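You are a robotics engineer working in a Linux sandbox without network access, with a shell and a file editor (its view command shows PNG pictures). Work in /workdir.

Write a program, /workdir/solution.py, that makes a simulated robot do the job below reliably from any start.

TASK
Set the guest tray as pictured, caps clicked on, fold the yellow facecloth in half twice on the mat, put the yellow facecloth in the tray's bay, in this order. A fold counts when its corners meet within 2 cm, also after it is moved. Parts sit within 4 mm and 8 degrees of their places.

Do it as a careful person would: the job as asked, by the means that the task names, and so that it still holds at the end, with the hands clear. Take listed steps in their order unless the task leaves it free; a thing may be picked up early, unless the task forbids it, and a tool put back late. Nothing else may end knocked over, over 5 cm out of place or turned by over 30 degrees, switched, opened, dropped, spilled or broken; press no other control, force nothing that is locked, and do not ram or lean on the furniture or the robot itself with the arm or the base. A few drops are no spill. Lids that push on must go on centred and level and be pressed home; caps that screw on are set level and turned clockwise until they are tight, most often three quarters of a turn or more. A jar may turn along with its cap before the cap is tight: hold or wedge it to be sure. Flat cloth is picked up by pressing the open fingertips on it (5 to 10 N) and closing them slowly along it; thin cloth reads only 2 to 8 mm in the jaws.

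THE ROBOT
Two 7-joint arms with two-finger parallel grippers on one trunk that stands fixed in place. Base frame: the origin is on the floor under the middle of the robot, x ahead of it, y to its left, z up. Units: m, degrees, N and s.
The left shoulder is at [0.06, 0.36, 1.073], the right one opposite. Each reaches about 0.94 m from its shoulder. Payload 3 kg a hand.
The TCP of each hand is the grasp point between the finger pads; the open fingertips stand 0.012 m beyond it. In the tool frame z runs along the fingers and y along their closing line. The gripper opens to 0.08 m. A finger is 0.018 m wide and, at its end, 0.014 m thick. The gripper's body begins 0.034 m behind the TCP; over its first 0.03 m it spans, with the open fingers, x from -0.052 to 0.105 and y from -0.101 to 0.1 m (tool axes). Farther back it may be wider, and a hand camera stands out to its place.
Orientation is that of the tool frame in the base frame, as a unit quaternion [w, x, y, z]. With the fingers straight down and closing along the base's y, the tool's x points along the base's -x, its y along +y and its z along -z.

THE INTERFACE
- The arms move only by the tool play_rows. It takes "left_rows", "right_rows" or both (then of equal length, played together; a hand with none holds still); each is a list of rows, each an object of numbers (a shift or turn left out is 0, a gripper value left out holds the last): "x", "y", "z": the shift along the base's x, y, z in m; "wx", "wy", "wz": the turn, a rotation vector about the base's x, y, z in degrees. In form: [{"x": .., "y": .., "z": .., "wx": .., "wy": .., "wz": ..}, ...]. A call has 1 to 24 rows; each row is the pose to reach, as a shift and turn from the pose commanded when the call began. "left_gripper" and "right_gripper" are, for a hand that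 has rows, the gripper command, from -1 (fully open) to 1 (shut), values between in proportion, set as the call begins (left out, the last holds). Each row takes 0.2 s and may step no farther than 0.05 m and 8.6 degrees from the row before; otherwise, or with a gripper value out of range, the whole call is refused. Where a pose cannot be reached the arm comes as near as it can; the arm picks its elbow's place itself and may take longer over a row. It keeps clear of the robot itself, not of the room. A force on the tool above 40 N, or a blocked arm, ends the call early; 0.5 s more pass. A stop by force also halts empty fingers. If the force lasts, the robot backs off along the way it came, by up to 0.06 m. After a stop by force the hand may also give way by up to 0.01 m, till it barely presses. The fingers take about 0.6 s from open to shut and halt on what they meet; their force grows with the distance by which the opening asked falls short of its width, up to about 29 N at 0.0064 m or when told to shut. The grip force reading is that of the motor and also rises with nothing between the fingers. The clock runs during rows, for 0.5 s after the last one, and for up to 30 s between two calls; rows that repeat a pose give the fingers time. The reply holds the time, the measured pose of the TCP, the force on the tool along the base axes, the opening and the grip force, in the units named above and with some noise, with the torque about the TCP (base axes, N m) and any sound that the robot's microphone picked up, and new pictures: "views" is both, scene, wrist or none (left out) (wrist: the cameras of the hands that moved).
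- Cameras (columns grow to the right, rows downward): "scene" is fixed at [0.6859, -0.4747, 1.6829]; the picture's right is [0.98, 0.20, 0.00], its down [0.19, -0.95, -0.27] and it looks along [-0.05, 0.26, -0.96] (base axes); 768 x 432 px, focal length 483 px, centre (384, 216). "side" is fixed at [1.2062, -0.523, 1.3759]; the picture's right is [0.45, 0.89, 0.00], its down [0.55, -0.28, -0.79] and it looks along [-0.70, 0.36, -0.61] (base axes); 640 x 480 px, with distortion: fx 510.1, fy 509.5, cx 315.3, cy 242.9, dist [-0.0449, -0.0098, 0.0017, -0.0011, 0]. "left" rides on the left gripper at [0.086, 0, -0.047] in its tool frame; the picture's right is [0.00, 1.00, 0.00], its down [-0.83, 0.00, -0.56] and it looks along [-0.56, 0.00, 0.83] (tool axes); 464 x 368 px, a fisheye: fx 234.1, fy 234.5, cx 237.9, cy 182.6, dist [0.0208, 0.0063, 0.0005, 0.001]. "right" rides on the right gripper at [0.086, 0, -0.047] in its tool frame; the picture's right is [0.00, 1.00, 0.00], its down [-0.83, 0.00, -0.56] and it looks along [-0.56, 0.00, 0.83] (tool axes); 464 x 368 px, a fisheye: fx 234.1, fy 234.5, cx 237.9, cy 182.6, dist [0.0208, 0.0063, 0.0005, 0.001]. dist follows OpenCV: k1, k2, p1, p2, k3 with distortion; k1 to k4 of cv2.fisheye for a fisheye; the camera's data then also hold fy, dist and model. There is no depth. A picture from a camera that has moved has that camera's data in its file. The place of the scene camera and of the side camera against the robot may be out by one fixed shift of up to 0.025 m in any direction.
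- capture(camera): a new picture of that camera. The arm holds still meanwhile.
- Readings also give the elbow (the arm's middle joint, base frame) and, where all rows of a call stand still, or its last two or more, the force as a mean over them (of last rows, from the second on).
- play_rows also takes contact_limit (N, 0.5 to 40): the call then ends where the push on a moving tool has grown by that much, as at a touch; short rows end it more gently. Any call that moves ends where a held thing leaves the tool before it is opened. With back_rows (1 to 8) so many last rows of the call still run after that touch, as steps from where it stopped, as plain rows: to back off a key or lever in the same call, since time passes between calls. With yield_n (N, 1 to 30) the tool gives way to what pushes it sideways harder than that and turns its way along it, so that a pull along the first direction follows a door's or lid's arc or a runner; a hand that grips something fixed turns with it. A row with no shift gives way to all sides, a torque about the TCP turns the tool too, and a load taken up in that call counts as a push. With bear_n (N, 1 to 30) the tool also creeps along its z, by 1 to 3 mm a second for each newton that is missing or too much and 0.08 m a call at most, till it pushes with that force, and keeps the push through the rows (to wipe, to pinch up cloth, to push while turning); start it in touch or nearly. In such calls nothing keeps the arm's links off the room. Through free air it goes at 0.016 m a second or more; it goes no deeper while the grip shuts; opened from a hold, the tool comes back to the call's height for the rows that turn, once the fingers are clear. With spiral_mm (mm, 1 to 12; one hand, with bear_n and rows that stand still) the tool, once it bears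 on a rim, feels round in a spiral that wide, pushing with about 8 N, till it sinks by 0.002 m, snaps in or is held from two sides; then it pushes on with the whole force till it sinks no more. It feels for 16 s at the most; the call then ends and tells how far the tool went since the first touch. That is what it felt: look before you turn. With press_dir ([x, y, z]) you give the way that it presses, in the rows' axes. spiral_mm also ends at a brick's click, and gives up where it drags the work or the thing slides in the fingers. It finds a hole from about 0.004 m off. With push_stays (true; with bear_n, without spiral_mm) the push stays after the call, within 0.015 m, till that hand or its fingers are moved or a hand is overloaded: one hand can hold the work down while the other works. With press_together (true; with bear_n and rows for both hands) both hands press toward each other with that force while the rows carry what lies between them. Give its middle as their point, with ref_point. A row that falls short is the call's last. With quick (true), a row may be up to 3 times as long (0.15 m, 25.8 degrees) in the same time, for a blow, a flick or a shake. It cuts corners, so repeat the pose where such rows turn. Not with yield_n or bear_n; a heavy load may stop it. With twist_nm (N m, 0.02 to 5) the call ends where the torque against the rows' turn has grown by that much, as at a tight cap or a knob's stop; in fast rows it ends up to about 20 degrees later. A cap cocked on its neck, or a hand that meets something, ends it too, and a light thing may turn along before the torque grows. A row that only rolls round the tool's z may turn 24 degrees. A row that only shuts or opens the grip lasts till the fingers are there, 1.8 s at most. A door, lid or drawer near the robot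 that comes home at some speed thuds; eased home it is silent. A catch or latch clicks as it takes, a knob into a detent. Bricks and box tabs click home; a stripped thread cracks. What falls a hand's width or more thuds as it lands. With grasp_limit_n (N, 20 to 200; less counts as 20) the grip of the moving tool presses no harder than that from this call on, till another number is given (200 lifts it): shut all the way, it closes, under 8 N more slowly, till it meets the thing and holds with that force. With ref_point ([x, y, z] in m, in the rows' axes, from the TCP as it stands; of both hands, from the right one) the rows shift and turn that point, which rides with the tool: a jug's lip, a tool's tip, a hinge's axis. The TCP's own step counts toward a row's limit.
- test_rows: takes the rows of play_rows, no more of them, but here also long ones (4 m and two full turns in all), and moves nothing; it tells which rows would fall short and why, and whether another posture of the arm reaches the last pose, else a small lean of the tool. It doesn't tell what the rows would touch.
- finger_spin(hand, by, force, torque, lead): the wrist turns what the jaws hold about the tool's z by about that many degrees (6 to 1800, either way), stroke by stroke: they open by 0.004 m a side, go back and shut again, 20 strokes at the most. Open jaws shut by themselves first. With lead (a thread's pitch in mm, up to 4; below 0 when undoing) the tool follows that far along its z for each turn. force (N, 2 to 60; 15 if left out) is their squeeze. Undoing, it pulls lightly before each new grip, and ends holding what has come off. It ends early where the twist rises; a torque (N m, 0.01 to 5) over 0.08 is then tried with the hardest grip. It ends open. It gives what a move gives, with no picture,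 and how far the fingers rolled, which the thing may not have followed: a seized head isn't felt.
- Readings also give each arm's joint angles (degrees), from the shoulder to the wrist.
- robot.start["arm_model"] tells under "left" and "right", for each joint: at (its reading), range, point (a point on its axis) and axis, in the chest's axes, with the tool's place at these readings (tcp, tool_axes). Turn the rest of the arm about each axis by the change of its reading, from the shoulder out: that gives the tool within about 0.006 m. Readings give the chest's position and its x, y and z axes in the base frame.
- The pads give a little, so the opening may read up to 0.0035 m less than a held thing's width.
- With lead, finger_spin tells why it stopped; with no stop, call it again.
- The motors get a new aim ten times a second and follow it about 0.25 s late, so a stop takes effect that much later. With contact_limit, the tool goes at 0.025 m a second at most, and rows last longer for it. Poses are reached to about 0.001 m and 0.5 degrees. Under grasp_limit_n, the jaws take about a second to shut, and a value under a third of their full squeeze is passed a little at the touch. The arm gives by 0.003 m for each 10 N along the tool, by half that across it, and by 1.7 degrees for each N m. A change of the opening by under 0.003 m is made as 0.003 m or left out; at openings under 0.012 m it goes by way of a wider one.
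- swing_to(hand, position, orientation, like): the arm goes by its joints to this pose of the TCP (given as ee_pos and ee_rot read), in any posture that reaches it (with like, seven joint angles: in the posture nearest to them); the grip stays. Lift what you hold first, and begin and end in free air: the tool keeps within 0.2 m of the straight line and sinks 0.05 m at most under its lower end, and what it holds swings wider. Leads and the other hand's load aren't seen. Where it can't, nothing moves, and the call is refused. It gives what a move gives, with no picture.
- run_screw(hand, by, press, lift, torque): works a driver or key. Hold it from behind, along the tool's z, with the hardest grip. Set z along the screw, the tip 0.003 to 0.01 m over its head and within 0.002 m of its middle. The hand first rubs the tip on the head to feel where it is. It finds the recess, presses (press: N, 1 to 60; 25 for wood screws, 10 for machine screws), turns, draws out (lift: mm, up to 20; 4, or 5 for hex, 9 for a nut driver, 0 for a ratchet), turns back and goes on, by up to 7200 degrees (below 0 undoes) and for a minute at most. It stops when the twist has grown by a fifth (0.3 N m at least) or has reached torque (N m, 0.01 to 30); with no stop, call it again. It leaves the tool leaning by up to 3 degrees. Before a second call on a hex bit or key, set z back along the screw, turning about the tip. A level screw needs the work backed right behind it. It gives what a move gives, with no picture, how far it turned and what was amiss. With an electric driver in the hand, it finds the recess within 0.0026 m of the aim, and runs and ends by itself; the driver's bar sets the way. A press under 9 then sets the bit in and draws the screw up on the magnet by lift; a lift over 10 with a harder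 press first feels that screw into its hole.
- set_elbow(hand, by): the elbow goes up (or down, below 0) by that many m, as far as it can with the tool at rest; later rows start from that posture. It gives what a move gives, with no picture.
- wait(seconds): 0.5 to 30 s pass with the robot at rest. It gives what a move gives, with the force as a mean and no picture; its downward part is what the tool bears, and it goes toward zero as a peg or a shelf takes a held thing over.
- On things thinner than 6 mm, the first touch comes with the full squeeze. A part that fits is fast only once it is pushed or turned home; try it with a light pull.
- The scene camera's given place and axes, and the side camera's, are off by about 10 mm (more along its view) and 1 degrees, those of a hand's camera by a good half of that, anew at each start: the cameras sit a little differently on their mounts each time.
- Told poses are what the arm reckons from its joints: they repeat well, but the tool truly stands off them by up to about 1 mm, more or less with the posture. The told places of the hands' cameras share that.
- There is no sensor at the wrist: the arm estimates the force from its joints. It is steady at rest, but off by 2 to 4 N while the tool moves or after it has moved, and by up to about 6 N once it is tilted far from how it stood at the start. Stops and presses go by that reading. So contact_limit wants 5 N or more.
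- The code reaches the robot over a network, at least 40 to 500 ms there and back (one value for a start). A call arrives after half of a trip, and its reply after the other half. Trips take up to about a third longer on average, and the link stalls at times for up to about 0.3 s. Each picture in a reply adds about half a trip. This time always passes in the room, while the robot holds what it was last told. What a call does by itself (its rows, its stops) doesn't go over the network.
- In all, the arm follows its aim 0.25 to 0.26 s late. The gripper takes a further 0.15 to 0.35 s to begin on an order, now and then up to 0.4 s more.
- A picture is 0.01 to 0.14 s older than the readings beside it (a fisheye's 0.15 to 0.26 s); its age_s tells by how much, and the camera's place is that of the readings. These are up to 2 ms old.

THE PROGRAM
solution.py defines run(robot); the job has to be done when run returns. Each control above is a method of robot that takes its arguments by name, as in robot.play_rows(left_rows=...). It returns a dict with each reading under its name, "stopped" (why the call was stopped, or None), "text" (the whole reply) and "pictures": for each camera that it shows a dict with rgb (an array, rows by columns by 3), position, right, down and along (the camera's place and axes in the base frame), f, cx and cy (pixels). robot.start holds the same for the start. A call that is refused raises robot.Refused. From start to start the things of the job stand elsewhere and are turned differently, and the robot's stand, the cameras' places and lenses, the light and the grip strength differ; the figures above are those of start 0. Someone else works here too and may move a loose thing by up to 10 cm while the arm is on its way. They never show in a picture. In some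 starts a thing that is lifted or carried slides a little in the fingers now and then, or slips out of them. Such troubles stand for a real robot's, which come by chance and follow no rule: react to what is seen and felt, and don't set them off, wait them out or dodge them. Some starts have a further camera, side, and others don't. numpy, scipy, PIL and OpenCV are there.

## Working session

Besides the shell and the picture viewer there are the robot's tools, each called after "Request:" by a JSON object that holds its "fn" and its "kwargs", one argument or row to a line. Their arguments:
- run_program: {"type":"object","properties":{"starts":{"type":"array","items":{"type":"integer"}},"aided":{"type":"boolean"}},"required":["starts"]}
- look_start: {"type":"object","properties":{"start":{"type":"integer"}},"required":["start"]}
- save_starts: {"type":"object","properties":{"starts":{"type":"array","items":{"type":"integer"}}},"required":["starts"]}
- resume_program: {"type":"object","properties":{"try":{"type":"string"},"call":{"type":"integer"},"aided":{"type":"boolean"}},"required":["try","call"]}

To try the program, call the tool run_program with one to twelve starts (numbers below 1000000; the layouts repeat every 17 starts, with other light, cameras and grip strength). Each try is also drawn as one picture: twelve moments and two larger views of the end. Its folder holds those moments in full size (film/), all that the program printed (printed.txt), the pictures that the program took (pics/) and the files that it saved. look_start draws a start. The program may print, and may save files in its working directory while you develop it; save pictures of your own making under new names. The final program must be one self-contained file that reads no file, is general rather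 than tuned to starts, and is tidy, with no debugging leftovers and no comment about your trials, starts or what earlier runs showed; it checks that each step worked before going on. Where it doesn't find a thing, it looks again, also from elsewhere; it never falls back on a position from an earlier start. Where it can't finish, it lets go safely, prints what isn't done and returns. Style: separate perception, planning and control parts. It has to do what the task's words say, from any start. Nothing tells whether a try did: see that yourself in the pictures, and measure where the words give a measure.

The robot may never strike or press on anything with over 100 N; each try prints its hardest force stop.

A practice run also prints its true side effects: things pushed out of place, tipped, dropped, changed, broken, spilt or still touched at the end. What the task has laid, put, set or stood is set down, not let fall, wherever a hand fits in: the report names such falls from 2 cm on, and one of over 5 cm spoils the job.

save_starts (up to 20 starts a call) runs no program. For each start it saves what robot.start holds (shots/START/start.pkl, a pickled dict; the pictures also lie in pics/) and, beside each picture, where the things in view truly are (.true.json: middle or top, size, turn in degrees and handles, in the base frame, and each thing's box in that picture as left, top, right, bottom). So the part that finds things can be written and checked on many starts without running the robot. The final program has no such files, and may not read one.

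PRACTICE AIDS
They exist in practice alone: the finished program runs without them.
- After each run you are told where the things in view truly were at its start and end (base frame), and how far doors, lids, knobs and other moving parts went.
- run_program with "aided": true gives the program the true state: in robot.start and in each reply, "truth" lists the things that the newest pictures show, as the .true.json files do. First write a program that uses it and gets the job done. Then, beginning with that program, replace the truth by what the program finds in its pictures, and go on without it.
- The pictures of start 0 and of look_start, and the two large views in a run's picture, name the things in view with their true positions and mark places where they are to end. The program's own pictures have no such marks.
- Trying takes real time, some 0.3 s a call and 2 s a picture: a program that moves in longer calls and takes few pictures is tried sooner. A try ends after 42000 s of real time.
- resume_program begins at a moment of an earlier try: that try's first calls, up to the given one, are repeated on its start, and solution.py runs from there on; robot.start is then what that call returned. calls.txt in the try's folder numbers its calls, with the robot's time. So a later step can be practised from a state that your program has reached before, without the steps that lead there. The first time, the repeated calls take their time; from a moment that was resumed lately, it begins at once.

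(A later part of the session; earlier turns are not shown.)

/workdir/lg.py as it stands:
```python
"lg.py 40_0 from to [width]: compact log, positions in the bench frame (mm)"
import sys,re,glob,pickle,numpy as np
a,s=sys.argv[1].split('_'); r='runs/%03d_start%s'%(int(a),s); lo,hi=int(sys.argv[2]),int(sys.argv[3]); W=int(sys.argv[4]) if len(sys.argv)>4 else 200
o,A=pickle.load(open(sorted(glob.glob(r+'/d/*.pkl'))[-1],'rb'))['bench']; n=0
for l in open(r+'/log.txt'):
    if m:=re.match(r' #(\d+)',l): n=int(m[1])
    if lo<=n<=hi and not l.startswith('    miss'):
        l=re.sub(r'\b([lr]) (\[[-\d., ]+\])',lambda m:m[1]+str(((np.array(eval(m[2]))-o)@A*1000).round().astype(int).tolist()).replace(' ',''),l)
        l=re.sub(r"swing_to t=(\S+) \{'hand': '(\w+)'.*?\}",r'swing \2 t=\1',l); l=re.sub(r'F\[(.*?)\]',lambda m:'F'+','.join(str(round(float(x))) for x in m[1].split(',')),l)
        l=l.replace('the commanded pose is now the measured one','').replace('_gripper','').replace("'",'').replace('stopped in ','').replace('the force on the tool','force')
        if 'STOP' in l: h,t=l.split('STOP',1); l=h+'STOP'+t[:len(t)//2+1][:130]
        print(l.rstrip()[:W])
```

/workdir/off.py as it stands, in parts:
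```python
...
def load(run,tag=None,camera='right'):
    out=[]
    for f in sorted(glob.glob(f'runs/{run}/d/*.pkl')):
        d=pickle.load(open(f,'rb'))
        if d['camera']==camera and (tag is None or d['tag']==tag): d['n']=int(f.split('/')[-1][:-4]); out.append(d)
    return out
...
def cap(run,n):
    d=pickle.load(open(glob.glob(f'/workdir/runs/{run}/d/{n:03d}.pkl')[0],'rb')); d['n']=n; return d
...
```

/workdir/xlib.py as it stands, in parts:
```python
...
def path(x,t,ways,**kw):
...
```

View /workdir/v/a.png

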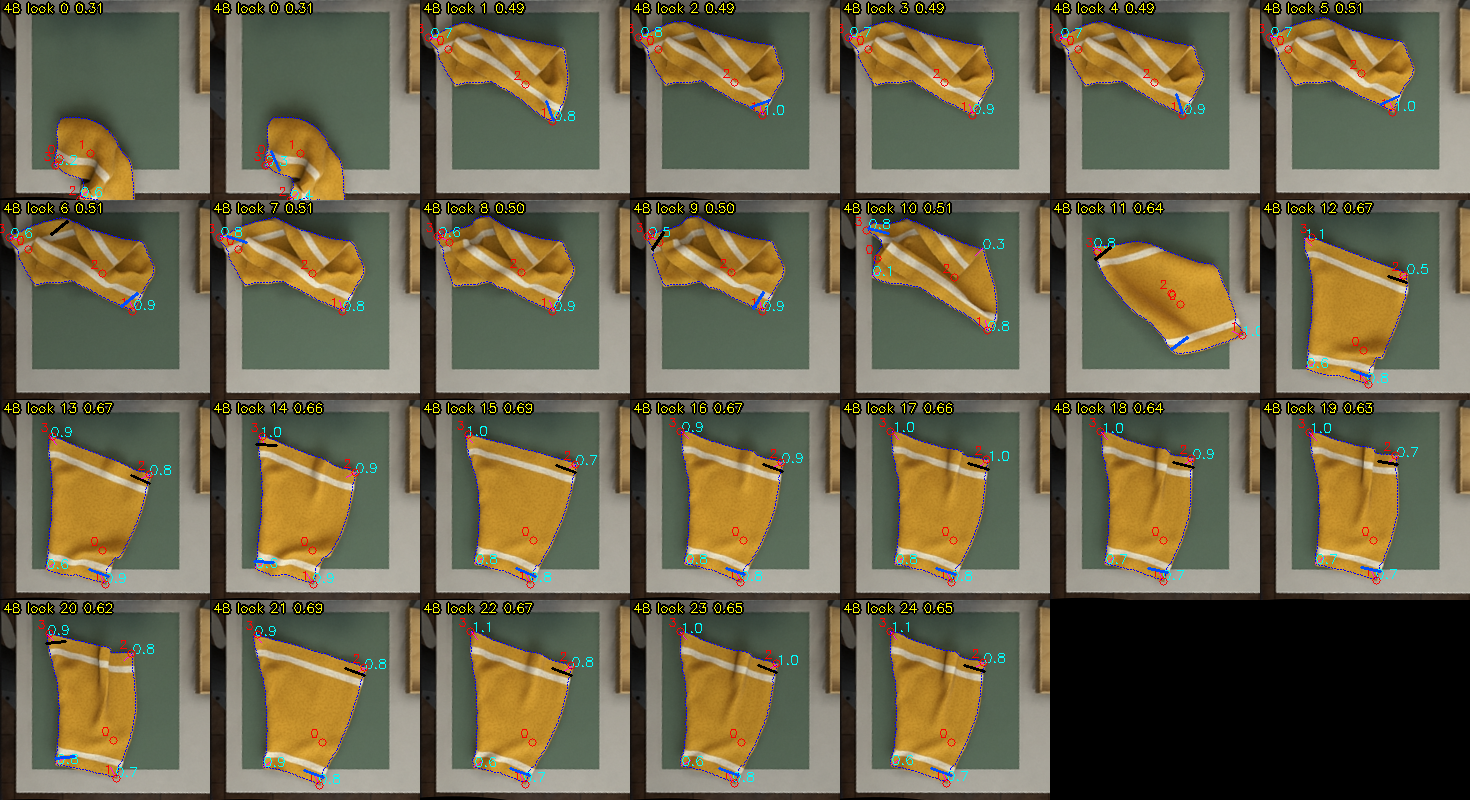

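```bash
cd /workdir && grep -E "^> (look|grip|pinched|span)" runs/041_start48/log.txt | sed 's/, 0.018//g; s/\.\([0-9][0-9][0-9]\)[0-9]*/.\1/g' | tr '\n' ' ' | sed 's/> look/\n/g; s/> //g; s/[()'"'"']//g' | cut -c1-200; n=$(grep -A3 "^> look 2$" runs/041_start48/log.txt | grep -o "^ #[0-9]*" | head -1 | tr -d ' #'); python lg.py 41_48 $n $((n+18)) 150 | grep "^ #"
```

```text
 0 grip right, [-0.079, -0.142, 22.779, 0.0, 0.0] pinched right, 0.006, 0.025 
 1 grip right, [0.05, -0.042, 18.208, 0.0, 0.0] pinched right, 0.0, 0.020 pinched right, 0.0, 0.019 
 2 grip right, [0.05, -0.028, 107.843, 0.0, 0.0] pinched right, 0.0, 0.021 pinched right, 0.09 
 3 grip right, [0.047, -0.028, 109.542, 0.0, 0.0] pinched right, 0.0, 0.021 pinched right, 0.0, 0.019 
 4 grip right, [0.049, -0.028, 20.09, 0.0, 0.0] pinched right, 0.0, 0.022 pinched right, 0.0, 0.019 
 5 grip right, [0.049, -0.021, 113.136, 0.0, 0.0] pinched right, 0.0, 0.023 pinched right, 0.0, 0.020 
 6 grip left, [-0.091, 0.124, -51.631, 0.0, 0.0] right, [0.049, -0.02, 128.369, 0.0, 0.0] 
 7 grip right, [-0.156, 0.101, 71.213, 0.0, 0.0] pinched right, 0.0, 0.023 pinched right, 0.0, 0.023 
 8 grip right, [0.048, -0.02, 112.209, 0.0, 0.0] pinched right, 0.0, 0.022 pinched right, 0.0, 0.019 
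 9 grip left, [-0.154, 0.098, -32.746, 0.0, 0.0] right, [0.047, -0.021, 147.254, 0.0, 0.0] pinched left, 0.09 right, 0.0, 0.024 pinched left, 0.004 right, 0.005, 0.019 span 0.217 0.004 0.004 
 10 grip right, [-0.133, 0.118, 77.354, 0.0, 0.0] pinched right, 0.004, 0.022 
 11 grip left, [-0.104, 0.073, -52.451, 0.0, 0.0] right, [0.049, -0.107, 127.549, 0.0, 0.0] pinched left, 0.004 right, 0.004, 0.027 span 0.240 0.004 0.004 
 12 grip left, [0.065, 0.021, -110.132, 0.0, 0.0] right, [-0.009, -0.167, 69.868, 0.0, 0.0] pinched left, 0.006 right, 0.0, 0.020 pinched right, 0.09 
 13 grip left, [0.071, 0.021, -112.37, 0.0, 0.0] right, [-0.012, -0.166, 67.63, 0.0, 0.0] pinched left, 0.004, 0.019 right, 0.0, 0.032 pinched right, 0.0, 0.020 
 14 grip left, [-0.097, 0.09, -91.92, 0.0, 0.0] right, [-0.102, -0.144, 88.08, -20.0, 0.0] pinched left, 0.004 right, 0.003, 0.027 span 0.240 0.004 0.003 
 15 grip left, [0.082, 0.042, -111.052, 0.0, 0.0] right, [0.002, -0.165, 68.948, 0.0, 0.0] pinched left, 0.004, 0.019 right, 0.0, 0.024 pinched right, 0.0, 0.020 
 16 grip left, [0.076, 0.044, -109.293, 0.0, 0.0] right, [0.001, -0.163, 70.707, 0.0, 0.0] pinched left, 0.004 right, 0.0, 0.023 pinched right, 0.0, 0.022 
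 17 grip left, [0.067, 0.047, -107.014, 0.0, 0.0] right, [0.002, -0.163, 72.986, 0.0, 0.0] pinched left, 0.004 right, 0.0, 0.024 pinched right, 0.0, 0.02 
 18 grip left, [0.057, 0.05, -103.686, 0.0, 0.0] right, [0.006, -0.161, 76.314, 0.0, 0.0] pinched left, 0.004 right, 0.0, 0.023 pinched right, 0.0, 0.021 
 19 grip left, [0.046, 0.054, -99.389, 0.0, 0.0] right, [0.012, -0.159, 80.611, 0.0, 0.0] pinched left, 0.004, 0.019 right, 0.0, 0.027 pinched right, 0.0, 0.019 
 20 grip left, [-0.098, 0.095, -86.302, 0.0, 0.0] right, [-0.08, -0.135, 93.698, 0.0, 0.0] pinched left, 0.005 right, 0.003, 0.028 span 0.240 0.004 0.003 
 21 grip left, [0.08, 0.036, -111.773, 0.0, 0.0] right, [-0.002, -0.168, 68.227, 0.0, 0.0] pinched left, 0.004, 0.019 right, 0.0, 0.022 pinched right, 0.0, 0.019 
 22 grip left, [0.074, 0.036, -112.604, 0.0, 0.0] right, [-0.01, -0.164, 67.396, 0.0, 0.0] pinched left, 0.004, 0.019 right, 0.0, 0.027 pinched right, 0.0, 0.019 
 23 grip left, [0.065, 0.042, -110.373, 0.0, 0.0] right, [-0.012, -0.164, 69.627, 0.0, 0.0] pinched left, 0.004 right, 0.0, 0.024 pinched right, 0.0, 0.019 
 24 grip left, [0.059, 0.043, -107.459, 0.0, 0.0] right, [-0.007, -0.164, 72.541, 0.0, 0.0] pinched left, 0.004 right, 0.0, 0.023 pinched right, 0.0, 0.019 
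 #331 n=11 t=690.1 {right: -1.0} r[41,-25,274] F-1,0,2 w80.2 g0  stops so far: 2, the hardest at 40 N
 #332 n=11 t=692.9 {right: -1.0} r[15,38,274] F0,-3,0 w80.2 g0  stops so far: 2, the hardest at 40 N
 #333 capture right look 2
 #334 test left hand would fall short: row 6 (row 6: the arm would meet the other arm; short by 0.1 m and 0.0 degrees; no clear posture reaches the la
 #335 test every row is in reach
 #336 n=13 t=696.9 {right: -0.1} r[50,-29,98] F1,-1,2 w44.1 g0  stops so far: 2, the hardest at 40 N
 #337 n=1 t=697.7  r[50,-29,83] F0,0,3 w44.1 g0  stops so far: 2, the hardest at 40 N
 #338 n=3 t=698.9  r[50,-29,43] F0,2,2 w44.1 g0  stops so far: 2, the hardest at 40 N
 #339 n=12 t=701.9 {bear_n: 8} r[50,-28,30] F-1,0,1 w44.1 g0  stops so far: 2, the hardest at 40 N
 #340 n=8 t=704.7 {right: 1.0, bear_n: 8, grasp_limit_n: 29} r[50,-29,21] F0,0,3 w0.0 g25  stops so far: 2, the hardest at 40 N
 #341 n=1 t=705.5  r[50,-29,21] F0,0,3 w0.0 g25  stops so far: 2, the hardest at 40 N
 #342 n=4 t=706.9 {right: -0.5} r[45,-23,36] F0,1,1 w59.7 g0  stops so far: 2, the hardest at 40 N
 #343 n=10 t=709.5 {bear_n: 8} r[45,-23,24] F0,0,4 w59.7 g0  stops so far: 2, the hardest at 40 N
 #344 n=8 t=712.7 {right: 1.0, bear_n: 8, grasp_limit_n: 29} r[45,-23,19] F-1,-2,8 w0.0 g23  stops so far: 2, the hardest at 40 N
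 #345 n=1 t=713.5  r[45,-23,19] F-1,-2,7 w0.0 g23  stops so far: 2, the hardest at 40 N
 #346 n=5 t=716.7 {right: -0.5} r[45,-23,20] F1,0,3 w59.7 g0  stops so far: 2, the hardest at 40 N
 #347 n=4 t=718.1  r[45,-23,68] F0,1,0 w59.7 g0  stops so far: 2, the hardest at 40 N
 #348 n=17 t=722.1 {right: -1.0} r[14,37,274] F0,0,2 w79.8 g0  stops so far: 2, the hardest at 40 N
 #349 capture right look 3
```

```bash
cd /workdir && grep -l "leant on" runs/0[3-4]*/log.txt; for a in 39:831 40:464 42:1263; do s=${a%:*}; n=${a#*:}; python lg.py 41_$s $((n-8)) $n 260 | grep -v CLOTH| sed 's/t=[0-9.]* //; s/stops so far.*//' ; done; sed -n '829,832p' runs/041_start39/calls.txt | cut -c1-300
```

```text
runs/040_start1/log.txt
runs/040_start10/log.txt
runs/040_start7/log.txt
runs/041_start39/log.txt
runs/041_start40/log.txt
runs/041_start42/log.txt
runs/041_start44/log.txt
 #823 capture right look 2
 #824 test left hand would fall short: row 7, 8 (row 7: the arm would meet the other arm; short by 0.105 m and 12.0 degrees; no clear posture reaches the last po
 #825 test every row is in reach
> grip (left, [0.086, -0.029, 0.018, -143.061, 0.0, 0.0]) (right, [-0.064, -0.135, 0.018, 36.939, 0.0, 0.0])
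> rank 1
 #826 n=10 {right: -0.1} r[-65,-135,280] F1,1,1 w44.0 g0  
 #827 n=11 {left: -0.1} l[-2,254,332] F0,3,-2 w44.2 g0  
 #828 n=10 {left: -0.1} l[86,-28,279] F1,2,-1 w44.2 g0  
 #829 n=5  l[86,-29,85] F2,2,-2 w44.2 g0 r[-65,-135,85] F2,2,1 w44.0 g0  
 #830 n=3  l[85,-29,45] F0,2,-2 w44.2 g0 r[-64,-135,45] F3,1,2 w44.0 g0  
 #831 n=12 {bear_n: 8} l[90,-27,18] F2,2,0 w44.0 g0 r[-66,-136,37] F2,0,3 w44.0 g0 STOP row 10 (right hand): the arm was blocked (forearm on the other arm);  the right forearm leant on something, up to 41 N | hardest
 #456 n=9 {right: -1.0} r[-29,28,275] F-1,3,-1 w79.6 g0  
 #457 capture right look 4
 #458 test every row is in reach
> grip (left, [0.088, 0.023, 0.018, -109.686, 0.0, 0.0]) (right, [0.012, -0.182, 0.018, 70.314, 0.0, 0.0])
> rank 0
 #459 n=12 {right: -0.1} r[12,-182,279] F2,2,-2 w43.6 g0  
 #460 n=11 {left: -0.1} l[-192,147,335] F1,1,-1 w44.2 g0  
 #461 n=11 {left: -0.1} l[88,23,280] F0,1,1 w44.2 g0  
 #462 n=5  l[88,23,86] F1,1,0 w44.2 g0 r[13,-182,84] F1,1,-2 w43.6 g0  
 #463 n=3  l[89,22,45] F1,0,0 w44.2 g0 r[12,-182,44] F0,1,-2 w43.6 g0  
 #464 n=12 {bear_n: 8} l[90,26,19] F-2,-2,4 w44.2 g0 r[10,-182,17] F5,-3,8 w42.8 g0  the right forearm leant on something, up to 35 N | hardest press of base, trunk or arm so far: 33 N | 
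 #1255 n=15  l[-94,465,390] F2,1,-1 w30.4 g0  
> look 8
 #1256 n=9 {right: -1.0} r[9,38,274] F0,1,0 w80.0 g0  
 #1257 capture right look 8
 #1258 test every row is in reach
> grip (left, [-0.097, 0.076, 0.018, -63.16, 0.0, 0.0]) (right, [-0.016, -0.092, 0.018, 116.84, 0.0, 0.0])
> rank 0
 #1259 n=9 {right: -0.1} r[-16,-92,278] F0,1,0 w44.0 g0  
 #1260 n=11 {left: -0.1} l[-98,77,280] F2,2,2 w44.3 g0  
 #1261 n=5  l[-97,77,84] F1,2,-1 w44.3 g0 r[-16,-92,83] F0,2,1 w44.0 g0  
 #1262 n=3  l[-97,77,45] F3,2,-1 w44.3 g0 r[-16,-92,43] F0,1,0 w44.0 g0  
 #1263 n=12 {bear_n: 8} l[-90,81,18] F0,1,-2 w44.3 g0 r[-18,-94,19] F0,1,5 w44.0 g0 STOP row 12 (left hand): the arm was blocked (hand on the other arm);  the left wrist leant on something, up to 45 N | hardest press o
829 1826.2 s play_rows
830 1827.9 s play_rows
831 1830.6 s play_rows
832 1832.6 s play_rows
```

```bash
cd /workdir && for r in 40_1 40_10 40_7 41_44 41_42; do f=runs/0${r%_*}_start${r#*_}/log.txt; for n in $(grep "leant on" $f | grep -o "^ #[0-9]*" | tr -d ' #'); do echo -n "$r "; python lg.py $r $n $n 260 | grep "^ #" | sed 's/t=[0-9.]* //; s/stops so far.*//; s/| hardest.*//'; done; done; python - <<'E'
import pickle,json
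s=pickle.load(open('/workdir/shots/0/start.pkl','rb'))
print(json.dumps(s['arm_model']['right']))
print(json.dumps(s['arm_model']['left']))
E
grep -h "leant\|press of" runs/041_start39/printed.txt | head -3
```

```text
40_1  #233 n=2 {contact_limit: 7} r[324,35,48] F-2,2,1 w23.0 g44 STOP row 2 (right hand): the arm was blocked (forearm on something outside);  the right forearm leant on something, up to 43 N | harde
40_10  #399 n=8 {left: 1.0, right: 1.0, bear_n: 8, grasp_limit_n: 29} l[-87,83,29] F-1,-2,8 w2.6 g26 r[72,-30,20] F-3,-2,8 w0.0 g0  the right forearm leant on something, up to 4 N
40_7  #226 n=2 {contact_limit: 7} r[321,24,33] F-2,-1,1 w22.6 g36  right hand out of reach, approached as far as the arm can: row 2 (row 2: joint 6 at its end (1 is at the shoulder); short by 0.007 m and 0.0 degrees) | the right forearm leant on something, 
40_7  #227 n=5 {right: 0.225} r[321,24,33] F-2,-2,0 w30.7 g0  the right forearm leant on something, up to 19 N
40_7  #228 n=3  r[320,23,76] F-2,-1,0 w30.7 g0  the right forearm leant on something, up to 18 N
41_44  #827 n=12 {bear_n: 8} l[-29,114,23] F0,1,0 w43.9 g0 r[6,-124,24] F1,0,1 w44.2 g0 STOP row 11 (left hand): the arm was blocked (forearm on the other arm);  the right forearm leant on something, up to 40 N 
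41_44  #828 n=8 {left: 1.0, right: 1.0, bear_n: 8, grasp_limit_n: 29} l[-29,117,21] F-5,-1,8 w2.3 g36 r[6,-123,21] F2,4,8 w2.0 g35  the right forearm leant on something, up to 20 N 
41_44  #829 n=1  l[-29,117,21] F-5,-1,8 w2.3 g36 r[6,-123,21] F2,4,8 w2.0 g34  the right forearm leant on something, up to 20 N 
41_44  #830 n=13  l[221,73,306] F0,0,0 w2.3 g36 r[219,-126,308] F0,3,-1 w1.7 g34  the right forearm leant on something, up to 20 N 
41_44  #985 n=12 {bear_n: 8} l[-106,84,22] F0,0,2 w43.9 g0 r[13,-116,20] F2,2,8 w43.9 g0  the left forearm leant on something, up to 25 N 
41_44  #986 n=8 {left: 1.0, right: 1.0, bear_n: 8, grasp_limit_n: 29} l[-105,84,20] F3,1,6 w4.3 g33 r[13,-115,20] F2,2,7 w4.6 g36  the left forearm leant on something, up to 29 N 
41_44  #987 n=1  l[-105,84,20] F3,1,6 w4.3 g34 r[13,-115,20] F2,1,7 w4.6 g36  the right forearm leant on something, up to 14 N 
41_44  #988 n=16  l[-100,80,38] F-1,0,1 w4.3 g33 r[14,-113,40] F-1,1,-1 w4.3 g36 STOP row 3 (right hand): the arm was blocked (forearm on the other arm);  the right forearm leant on something, up to 30 N 
41_44  #1159 n=12 {bear_n: 8} l[-111,67,21] F0,-1,2 w44.2 g0 r[47,-101,18] F-2,8,11 w43.6 g0  the left forearm leant on something, up to 34 N 
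41_44  #1160 n=8 {left: 1.0, right: 1.0, bear_n: 8, grasp_limit_n: 29} l[-110,68,20] F3,0,7 w4.3 g36 r[49,-99,18] F4,-1,8 w5.0 g36  the left forearm leant on something, up to 29 N 
41_44  #1161 n=1  l[-110,68,20] F3,0,7 w4.3 g36 r[49,-99,18] F4,-1,8 w5.0 g36  the left forearm leant on something, up to 15 N 
41_44  #1162 n=16  l[-110,68,20] F-2,-2,4 w4.3 g36 r[48,-99,18] F-2,2,3 w5.0 g36 STOP row 1 (left hand): the arm was blocked (forearm on the other arm);  the left forearm leant on something, up to 15 N 
41_44  #1163 n=19  l[-107,69,23] F2,-1,1 w4.3 g36 r[50,-100,20] F0,2,0 w5.0 g36 STOP row 3 (left hand): the arm was blocked (arm near the other arm);  the right forearm leant on something, up to 6 N 
41_42  #1263 n=12 {bear_n: 8} l[-90,81,18] F0,1,-2 w44.3 g0 r[-18,-94,19] F0,1,5 w44.0 g0 STOP row 12 (left hand): the arm was blocked (hand on the other arm);  the left wrist leant on something, up to 45 N 
{"at": [-7.05, -30.51, 2.67, 158.63, 1.7, 51.85, -5.85], "range": [[-164.0, 164.0], [-99.0, 99.0], [-164.0, 164.0], [6.0, 174.0], [-164.0, 164.0], [-33.0, 179.0], [-209.0, 119.0]], "point": [[0.06, -0.36, 0.0], [0.06, -0.36, 0.0], [-0.0992, -0.3403, 0.2722], [-0.0283, -0.3452, 0.3141], [0.3231, -0.3785, 0.1418], [0.3231, -0.3785, 0.1418], [0.4107, -0.3874, 0.0349]], "axis": [[0.0, 0.0, 1.0], [0.1227, 0.9924, 0.0], [-0.5039, 0.0623, 0.8615], [0.0828, 0.9963, -0.0236], [0.7826, -0.0797, -0.6175], [0.1011, 0.9949, -0.0003], [0.0003, -0.0003, -1.0]], "slides": [false, false, false, false, false, false, false], "tcp": [0.4107, -0.3874, -0.0651], "tool_axes": [[-1.0, -0.0009, -0.0003], [-0.0009, 1.0, -0.0003], [0.0003, -0.0003, -1.0]]}
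{"at": [35.36, -13.33, 6.63, 132.43, 1.72, 60.82, 40.94], "range": [[-164.0, 164.0], [-99.0, 99.0], [-164.0, 164.0], [6.0, 174.0], [-164.0, 164.0], [-33.0, 179.0], [-209.0, 119.0]], "point": [[0.06, 0.36, 0.0], [0.06, 0.36, 0.0], [0.0006, 0.4022, 0.3075], [0.0601, 0.3483, 0.3264], [0.342, 0.1002, 0.2112], [0.342, 0.1002, 0.2112], [0.4085, 0.0426, 0.1042]], "axis": [[0.0, 0.0, -1.0], [0.5787, 0.8155, 0.0], [0.1881, -0.1335, -0.973], [0.6664, 0.7451, 0.0266], [-0.6594, 0.5723, 0.4875], [0.6557, 0.755, 0.0005], [-0.0004, -0.0003, 1.0]], "slides": [false, false, false, false, false, false, false], "tcp": [0.4085, 0.0426, 0.0042], "tool_axes": [[-1.0, 0.0005, -0.0004], [0.0005, 1.0, 0.0003], [0.0004, 0.0003, -1.0]]}
```

```bash
cd /workdir && cat > elb.py <<'E'
from off import *
import os
for run,ns in (('041_start39',(823,840)),('041_start40',(457,)),('041_start44',(820,978,1152)),('041_start42',(1257,)),('041_start43',(400,500,600,700))):
    N=sorted(int(os.path.basename(f)[:-4]) for f in glob.glob(f'runs/{run}/d/*.pkl'))
    for n0 in ns:
        i=int(np.argmin(np.abs(np.array(N)-n0)))
        for n in N[i:i+2]:
            d=cap(run,n); r=d['reading']; print(run,n,*[(s[0],np.round(r[s+'_joint angles']).astype(int).tolist(),np.round(np.array(r[s+'_elbow'])*100).astype(int).tolist()) for s in('left','right')])
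E
./py elb.py; ls runs/041_start44/film; grep -c . runs/041_start44/calls.txt
```

```text
041_start39 823 ('l', [-5, -56, -3, 156, -2, 81, 3], [-16, 35, 132]) ('r', [30, -6, 7, 132, -12, 70, -33], [10, -33, 140])
041_start39 841 ('l', [-12, -56, 2, 156, 2, 81, -2], [-15, 31, 132]) ('r', [62, -6, -26, 131, -16, 71, -31], [11, -34, 140])
041_start39 841 ('l', [-12, -56, 2, 156, 2, 81, -2], [-15, 31, 132]) ('r', [62, -6, -26, 131, -16, 71, -31], [11, -34, 140])
041_start39 859 ('l', [-14, -57, 4, 156, 4, 81, -4], [-15, 30, 132]) ('r', [66, -6, -29, 131, -16, 71, -30], [11, -34, 140])
041_start40 457 ('l', [-16, -57, 5, 155, 4, 81, -4], [-15, 29, 132]) ('r', [72, 2, -34, 123, -12, 71, -35], [13, -30, 139])
041_start40 477 ('l', [-26, -58, 12, 155, 11, 82, -12], [-13, 25, 131]) ('r', [96, 2, -57, 124, -12, 71, -35], [12, -30, 139])
041_start44 821 ('l', [-46, -64, 26, 154, 23, 87, -26], [-9, 15, 128]) ('r', [78, 1, -40, 124, -12, 71, -35], [13, -30, 139])
041_start44 843 ('l', [-22, -57, 10, 156, 8, 81, -9], [-14, 27, 131]) ('r', [84, 2, -45, 123, -12, 72, -35], [13, -30, 139])
041_start44 977 ('l', [-50, -65, 28, 154, 25, 89, -29], [-7, 14, 127]) ('r', [100, 3, -62, 123, -11, 71, -35], [12, -29, 139])
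041_start44 1006 ('l', [-9, -56, 0, 156, 0, 81, 0], [-15, 32, 132]) ('r', [60, 2, -21, 123, -13, 72, -34], [13, -30, 139])
041_start44 1153 ('l', [-49, -65, 28, 154, 25, 88, -28], [-8, 14, 127]) ('r', [50, 1, -10, 123, -13, 72, -34], [13, -30, 139])
041_start44 1176 ('l', [-8, -56, 0, 156, 0, 81, 0], [-15, 33, 132]) ('r', [61, 2, -22, 123, -13, 71, -34], [13, -30, 139])
041_start42 1257 ('l', [-26, -58, 12, 155, 11, 82, -12], [-14, 24, 131]) ('r', [90, 4, -43, 121, -10, 72, -36], [12, -28, 138])
041_start42 1275 ('l', [-32, -58, 17, 155, 14, 83, -16], [-12, 22, 131]) ('r', [82, 4, -35, 122, -12, 71, -35], [12, -28, 138])
041_start43 401 ('l', [-38, -61, 21, 155, 19, 85, -21], [-11, 19, 129]) ('r', [7, 63, -12, 39, 25, 93, 43], [38, -34, 115])
041_start43 403 ('l', [-38, -61, 21, 155, 19, 85, -21], [-11, 19, 129]) ('r', [17, 52, -11, 58, 25, 83, 48], [35, -29, 120])
041_start43 500 ('l', [-55, -67, 31, 153, 28, 91, -32], [-6, 12, 126]) ('r', [67, 20, -30, 102, -4, 75, -42], [17, -22, 135])
041_start43 515 ('l', [-9, -56, 0, 155, 0, 81, 0], [-15, 33, 132]) ('r', [65, 19, -27, 102, -5, 75, -42], [17, -22, 135])
041_start43 600 ('l', [-40, -61, 22, 154, 20, 86, -22], [-10, 18, 129]) ('r', [3, 62, -2, 39, 16, 92, 46], [38, -35, 115])
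041_start43 602 ('l', [-40, -61, 22, 154, 20, 86, -22], [-10, 18, 129]) ('r', [11, 52, -1, 58, 17, 82, 51], [35, -30, 120])
041_start43 703 ('l', [-41, -62, 23, 155, 20, 86, -23], [-10, 18, 129]) ('r', [24, 18, 18, 102, -18, 78, -33], [21, -26, 135])
041_start43 722 ('l', [-51, -66, 29, 154, 26, 89, -30], [-7, 13, 127]) ('r', [27, 18, 15, 102, -17, 77, -34], [20, -26, 135])
00_0s.png
01_70s.png
02_137s.png
03_279s.png
04_438s.png
05_748s.png
06_922s.png
07_1263s.png
08_1556s.png
09_2131s.png
10_2489s.png
11_2811s.png
1286
```

```bash
cd /workdir && grep -E "^> (flat but|round|look|no fold|no stow)|test " runs/041_start38/log.txt | cut -c1-170 | tail -32; grep -c "flat but" runs/04[01]_start*/log.txt | tr '\n' ' '; grep -h -B2 "flat but" runs/04[01]_start*/log.txt | grep -v "^--" | cut -c1-200 | grep -v start38 | head -40
```

```text
> flat but no fold True
 #551 test every row is in reach
> look 15
> flat but no fold True
 #569 test every row is in reach
> look 16
> flat but no fold True
 #587 test every row is in reach
> look 17
> flat but no fold True
 #607 test every row is in reach
> look 18
> flat but no fold True
 #627 test every row is in reach
> look 19
> flat but no fold True
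 #645 test every row is in reach
> look 20
> flat but no fold True
 #663 test every row is in reach
> look 21
> flat but no fold True
 #681 test every row is in reach
> look 22
> flat but no fold True
 #701 test every row is in reach
> look 23
> flat but no fold True
 #719 test every row is in reach
> look 24
> flat but no fold True
 #737 test every row is in reach
runs/040_start0/log.txt:0 runs/040_start1/log.txt:0 runs/040_start10/log.txt:0 runs/040_start12/log.txt:0 runs/040_start13/log.txt:0 runs/040_start14/log.txt:0 runs/040_start16/log.txt:0 runs/040_start2/log.txt:0 runs/040_start3/log.txt:0 runs/040_start7/log.txt:0 runs/040_start8/log.txt:20 runs/040_start9/log.txt:1 runs/041_start34/log.txt:0 runs/041_start38/log.txt:17 runs/041_start39/log.txt:0 runs/041_start40/log.txt:0 runs/041_start42/log.txt:0 runs/041_start43/log.txt:0 runs/041_start44/log.txt:1 runs/041_start45/log.txt:0 runs/041_start47/log.txt:0 runs/041_start48/log.txt:0 runs/041_start49/log.txt:0 runs/041_start50/log.txt:0  #522 capture right look 3
> CLOTH sight area 1.02 true [[153, 91, 6], [132, -162, 5], [-123, -149, 12], [-102, 99, 9]] open 0.99
> flat but no fold False
 #579 capture right look 6
> CLOTH sight area 1.05 true [[-122, -152, 13], [134, -136, 7], [116, 119, 8], [-138, 99, 16]] open 1.0
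> flat but no fold False
 #601 capture right look 7
> CLOTH sight area 1.03 true [[134, -137, 6], [-125, -149, 9], [-141, 102, 13], [105, 117, 6]] open 1.0
> flat but no fold False
 #623 capture right look 8
> CLOTH sight area 1.05 true [[-122, -154, 11], [130, -134, 8], [118, 120, 6], [-137, 100, 17]] open 1.0
> flat but no fold False
 #645 capture right look 9
> CLOTH sight area 1.04 true [[137, -140, 6], [-121, -154, 10], [-138, 98, 16], [114, 115, 6]] open 1.0
> flat but no fold False
 #667 capture right look 10
> CLOTH sight area 1.05 true [[-124, -149, 11], [134, -137, 6], [120, 117, 6], [-133, 104, 18]] open 1.0
> flat but no fold False
 #692 capture right look 11
> CLOTH sight area 1.04 true [[135, -141, 6], [-121, -151, 10], [-136, 99, 14], [116, 115, 6]] open 1.0
> flat but no fold False
 #719 capture right look 12
> CLOTH sight area 1.05 true [[-121, -155, 12], [134, -137, 6], [119, 118, 6], [-135, 99, 18]] open 1.0
> flat but no fold False
 #744 capture right look 13
> CLOTH sight area 1.04 true [[136, -143, 6], [-122, -151, 10], [-135, 99, 17], [116, 113, 6]] open 1.0
> flat but no fold False
 #769 capture right look 14
> CLOTH sight area 1.05 true [[-123, -153, 10], [130, -136, 8], [121, 118, 6], [-133, 101, 17]] open 1.0
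> flat but no fold False
 #794 capture right look 15
> CLOTH sight area 1.06 true [[133, -139, 6], [-123, -149, 10], [-136, 104, 14], [119, 115, 6]] open 1.0
> flat but no fold False
 #819 capture right look 16
> CLOTH sight area 1.05 true [[-124, -151, 11], [133, -139, 6], [122, 117, 6], [-131, 102, 17]] open 1.0
> flat but no fold False
 #844 capture right look 17
> CLOTH sight area 1.05 true [[119, -156, 6], [-138, -147, 12], [-132, 105, 13], [122, 100, 6]] open 1.0
> flat but no fold False
 #869 capture right look 18
```

```bash
cd /workdir && python st.py 41 | sed 's/ ti/ t/; s/ op/ o/; s/ sh/ s/; s/ la/ l/'; python f3.py 41 "folded 3" 0.8 21
```

```text
34 sk11 t9 o54 s69 l60 |1 -5,16,16,15 w9 |2 16,15,8/5,-8,-5=17 w16 |3 5,15,5/3,-23,-16=27
34 sk11 t9 o44 s67 l60 |1 -5,15,27,17 w11 |2 15,-3,3/2,-27,-12=34 w18 |3 21,12,14/14,-24,-8=39 |4 =40
34 sk8 t13 o54 s62 l120 |1 0,9,22,14 w11 |2 12,36,36/1,-12,7=37 w19 |3 2,28,30/-5,-20,-4=34 |4 =32
34 sk11 t13 o44 s56 l30 |1 1,17,28,17 w11 |2 17,0,6/-1,-36,-18=38X
34 sk9 t9 o54 s53 l30 |1 -5,12,26,13 w11 |2 13,10,8/2,-15,6=21
34 sk7 t13 o44 s47 l30 |1 -2,7,15,9 w10 |2 6,11,-2/2,-12,-1=16 w18 |3 -43,-32,-45/4,-13,-10=46 |4 =60
34 sk13 t9 o54 s59 l30 |1 -5,10,9,12 w8 |2 10,14,7/1,-19,-8=23 w14 |3 -16,-10,-14/9,-12,2=21 |4 =21
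39 sk6 t13 o54 s75 l60 |1 -7,10,21,14 w7 |2 10,15,9/3,-13,11=24 w15 |3 13,19,15/5,-15,-1=24 |4 =20
39 sk7 t9 o54 s66 l120 |1 -3,6,13,10 w7 |2 4,1,-10/3,-22,-12=25 w16 |3 -17,-17,-32/2,-20,-21=38 |4 =21
39 sk6 t9 o54 s60 l30 |1 -5,4,11,8 w12 |2 4,4,-8/3,-8,2=15 w20 |3 2,6,-8/5,-7,-3=14 |4 =15
39 sk15 t13 o54 s72 l60 |1 2,6,-8,26 w8 |2 6,-32,-80/-4,8,-3=86X
39 sk9 t9 o54 s70 l30 |1 -5,2,51,21 w9 |2 4,20,12/2,-15,25=40 w18 |3 26,41,26/6,-24,10=47X
40 sk9 t9 o54 s60 l60 |1 -2,6,-13,6 w8 |2 2,8,-11/-1,9,-10=26 w18 |3 -1,2,-23/-3,6,-16=33 |4 =32
40 sk11 t13 o54 s58 l60 |1 -11,13,23,24 w8 |2 15,14,16/13,-7,10=20 w15 |3 32,28,25/20,-3,4=38 |4 =37
40 sk7 t9 o44 s64 l90 |1 -7,8,18,16 w9 |2 10,33,30/4,-3,11=32 w14 |3 13,33,23/10,6,19=33 |4 =22
40 sk15 t13 o54 s71 l90 |1 -32,13,6,27 w9 |2 15,17,12/25,21,26=28 w17 |3 14,19,18/30,29,30=35X
40 sk15 t13 o44 s49 l90 |1 -19,18,44,37 w8 |2 20,7,23/13,-32,6=47X
40 sk12 t9 o54 s69 l30 |1 -8,5,8,15 w9 |2 5,9,-2/8,2,4=11 w18 |3 3,7,-17/6,1,-4=24 |4 =20
40 sk9 t13 o44 s66 l60 |1 -11,16,17,20 w3 |2 15,4,-136/9,0,-28=155X
42 sk13 t13 o54 s52 l90 |1 -7,15,22,19 w13 |2 15,-2,1/5,-13,3=24 w16 |3 3,-11,-24/5,-11,-3=28 |4 =27
42 sk8 t13 o44 s62 l30 |1 -10,6,13,14 w3 |2 6,-23,-162/6,-7,-31=171X
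42 sk12 t13 o44 s47 l90 |1 -18,12,-3,17 w11 |2 11,13,4/15,16,7=20 w20 |3 1,7,-9/17,19,2=23
42 sk13 t9 o44 s47 l90 |1 -4,17,19,19 w7 |2 9,7,-8/4,-9,4=19 w21 |3 1,6,-8/4,-6,-2=14 |4 =13
42 sk6 t13 o44 s62 l30 |1 -5,14,20,19 w4 |2 14,-7,-14/6,-18,12=31 w19 |3 4,-16,-16/3,-17,-1=28 |4 =23
42 sk13 t13 o44 s55 l90 |1 -11,15,20,21 w4 |2 16,5,-3/8,-10,12=23 w17 |3 8,0,-12/10,-10,4=21 |4 =25
43 sk9 t9 o44 s52 l120 |1 -10,11,13,16 w5 |2 9,9,-7/11,6,16=18 w18 |3 -4,-7,-22/8,3,12=24 |4 =16
43 sk7 t9 o54 s68 l30 |1 -15,18,28,20 w8 |2 17,-1,1/13,-13,8=31 w18 |3 19,1,4/12,-15,4=32 |4 =25
43 sk10 t13 o44 s62 l30 |1 -6,14,20,23 w7 |2 16,-16,-19/4,-21,4=40 w14 |3 -2,-29,-37/1,-22,-8=38 |4 =37X
43 sk8 t13 o54 s64 l90 |1 -13,13,11,16 w8 |2 8,11,1/11,-1,6=13 w20 |3 3,8,-11/11,2,1=18
43 sk14 t9 o54 s55 l30 |1 -10,17,20,26 w9 |2 18,7,7/9,-13,6=24 w14 |3 6,-4,-5/4,-14,-5=20X
43 sk11 t13 o44 s47 l120 |1 -13,16,18,22 w7 |2 14,1,-10/10,-1,10=24 w19 |3 6,-6,-14/14,3,6=21 |4 =24
44 sk12 t13 o44 s65 l60 |1 -4,18,28,23 w6 |2 18,13,17/6,-21,3=27 w17 |3 35,28,33/18,-7,8=38 |4 =33
44 sk8 t9 o44 s52 l60 |1 -7,10,6,14 w8 |2 12,15,5/3,-8,-5=16 w17 |3 8,14,4/3,-10,-9=17
44 sk13 t13 o54 s51 l90 |1 -8,18,8,25 w10 |2 14,16,4/6,0,1=15 w18 |3 3,6,-11/3,-3,-6=16 |4 =15
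44 sk14 t13 o54 s52 l60 |1 7,16,31,25 w8 |2 16,11,5/-7,6,1=17 w17 |3 22,21,11/-4,-18,-1=27 |4 =27
44 sk12 t13 o44 s70 l30 |1 -7,17,12,16 w9 |2 6,30,14/3,-11,-6=32 w15 |3 3,25,8/2,-12,-11=27 |4 =20
44 sk7 t9 o44 s67 l60 |1 -3,13,16,16 w8 |2 13,13,-1/3,-9,5=19 w16 |3 8,10,-5/5,-6,-6=17 |4 =15
45 sk9 t13 o44 s59 l120 |1 -4,10,10,13 w11 |2 11,12,-2/5,-1,11=18 w18 |3 1,6,-18/4,0,-4=23 |4 =21
45 sk8 t13 o54 s50 l30 |1 -2,9,25,16 w9 |2 11,15,6/2,-9,16=26 w16 |3 5,6,-1/2,-13,0=15 |4 =17
45 sk6 t9 o54 s51 l120 |1 -23,1,12,13 w13 |2 0,-12,-10/24,1,8=26 w15 |3 -3,-10,-8/25,1,6=25 |4 =31
45 sk13 t13 o54 s63 l120 |1 0,14,20,22 w9 |2 13,50,49/3,-15,-1=52 w15 |3 -17,21,23/8,-7,6=41 |4 =43
45 sk12 t13 o44 s53 l120 |1 -30,22,16,22 w6 |2 21,16,-4/30,18,20=36 w17 |3 14,5,-10/32,16,17=35 |4 =36X
45 sk16 t13 o44 s70 l60 |1 -7,18,23,20 w9 |2 20,-1,4/7,-17,0=32 w18 |3 18,2,4/11,-18,-1=32 |4 =27
45 sk9 t13 o44 s70 l30 |1 -2,6,13,11 w9 |2 6,13,-4/2,1,13=21 w17 |3 -1,1,-9/1,-4,1=10
47 sk11 t13 o54 s70 l120 |1 -6,9,7,14 w12 |2 10,6,-4/6,-2,-1=14 w19 |3 -1,-1,-15/3,-7,-9=18 |4 =13
47 sk16 t13 o54 s68 l90 |1 -14,14,22,26 w8 |2 15,79,78/16,2,18=79 w18 |3 12,74,75/1,-29,-11=79X
47 sk10 t9 o44 s57 l30 |1 -16,8,10,17 w7 |2 7,0,4/16,48,20=48 w16 |3 -14,-16,-11/13,47,14=50 |4 =50
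47 sk8 t9 o54 s64 l30 |1 -10,8,18,15 w9 |2 9,4,4/4,-12,6=17 w18 |3 7,3,1/3,-13,-9=16 |4 =14
47 sk13 t9 o44 s70 l90 |1 -11,16,40,31 w6 |2 16,-9,-2/13,-15,16=38 w14 |3 -5,-23,-18/19,-12,18=36 |4 =36
49 sk10 t13 o44 s65 l120 |1 -2,6,10,16 w8 |2 6,12,4/2,-13,-6=17 w14 |3 -7,-2,-14/4,-11,-10=17 |4 =14
49 sk16 t9 o54 s68 l90 |1 -7,14,9,19 w8 |2 11,38,30/4,-7,-4=38 w17 |3 -24,3,-8/5,-12,-14=31 |4 =27
49 sk9 t13 o44 s71 l30 |1 -7,5,-14,9 w8 |2 5,12,2/7,25,3=27 w15 |3 2,10,-8/6,19,-1=26
49 sk7 t13 o44 s56 l30 |1 2,2,18,18X
49 sk12 t13 o54 s54 l90 |1 -3,12,18,15 w9 |2 11,12,-2/5,-6,13=23 w17 |3 12,13,5/7,-7,1=14 |4 =14
49 sk15 t9 o54 s71 l120 |1 -7,14,23,21 w8 |2 13,8,8/7,-20,-4=27 w17 |3 0,3,-3/9,-22,-13=31 |4 =32
49 sk12 t9 o54 s47 l90 |1 -36,2,23,25 w8 |2 3,-21,1/38,55,10=58X
50 sk12 t13 o44 s54 l30 |1 -9,11,18,20 w5 |2 11,-1,-5/5,-15,-2=22 w16 |3 6,-9,-14/7,-15,-11=27
50 sk11 t9 o54 s50 l60 |1 -256,-4,-252,-6X
50 sk8 t13 o44 s58 l60 |1 -7,11,17,17 w6 |2 9,13,-2/6,1,12=18 w17 |3 1,7,-11/3,0,3=18
50 sk8 t9 o54 s52 l120 |1 -11,9,26,22 w7 |2 9,16,6/12,5,21=21 w17 |3 3,7,-7/9,-3,3=15
50 sk15 t9 o54 s57 l30 |1 -12,15,16,24 w8 |2 16,18,11/13,12,15=21 w17 |3 18,15,7/11,5,13=21
50 sk8 t13 o54 s56 l90 |1 -6,8,15,12 w8 |2 8,33,17/3,-1,6=33 w15 |3 3,28,12/1,4,4=28 |4 =19
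50 sk12 t9 o54 s67 l30 |1 -6,11,15,19 w8 |2 8,11,-4/5,-6,4=18 w17 |3 -4,-3,-18/0,-13,-13=22 |4 =14
```

View /workdir/v/a.png

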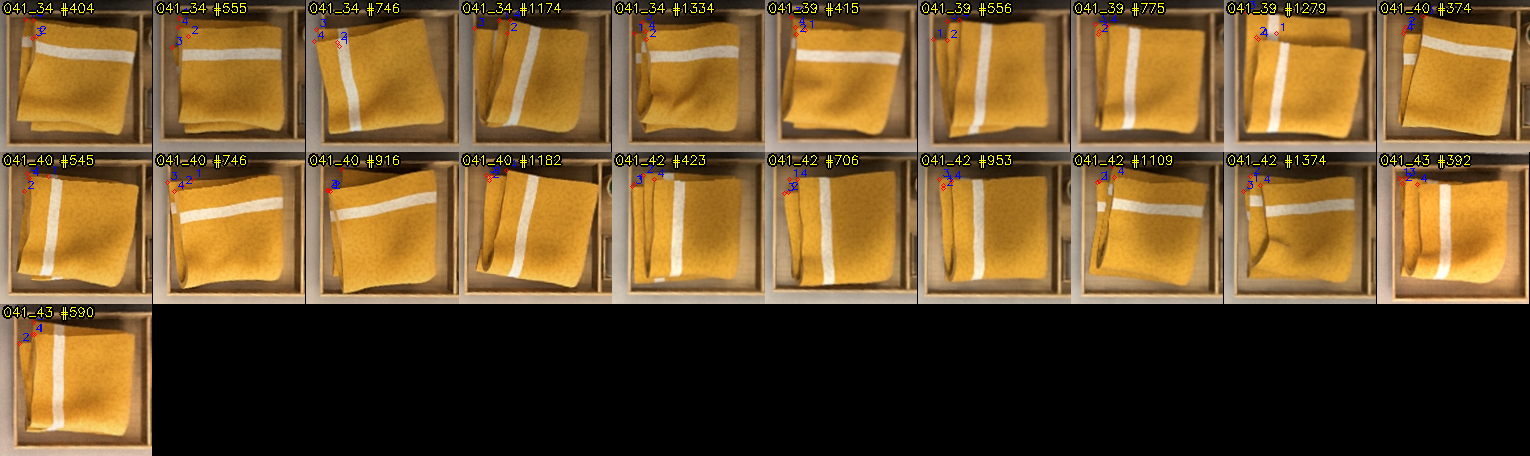

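```bash
cd /workdir && cat ob.py; python ob.py 41 F3 2 20 15
```

```text
"ob.py RUN key which(0 back,1 front,2 oblique) from count: crops round the open corner"
from off import *
from st import *
n,key,w,a,c=int(sys.argv[1]),sys.argv[2],int(sys.argv[3]),int(sys.argv[4]),int(sys.argv[5]); ims=[];lab=[]
for R in [R for R in rounds(n) if key in R and R[key]['pics'][w]][a:a+c]:
    v=view_of(cap(R['run'],R[key]['pics'][w])); P=v.project(R[key]['C']/1000); m=P.mean(0); hw,hh=(78,52) if w==2 else (39,26); s=156/hw
    M=np.array([[s,0,s*(hw*.7-m[0])],[0,s,s*(hh-m[1])]]); im=cv2.warpAffine(v.rgb,M,(312,208),flags=cv2.INTER_CUBIC)
    for k,p in enumerate(P): q=(M@[*p,1]).astype(int); cv2.circle(im,q,2,(255,0,0),1); cv2.putText(im,str(k+1),q+[-12,3],0,.35,(0,0,255),1)
    ims.append(im); lab.append(R['run'][9:]+' %d'%mx(R,key))
tile(ims,5,labels=lab)
```

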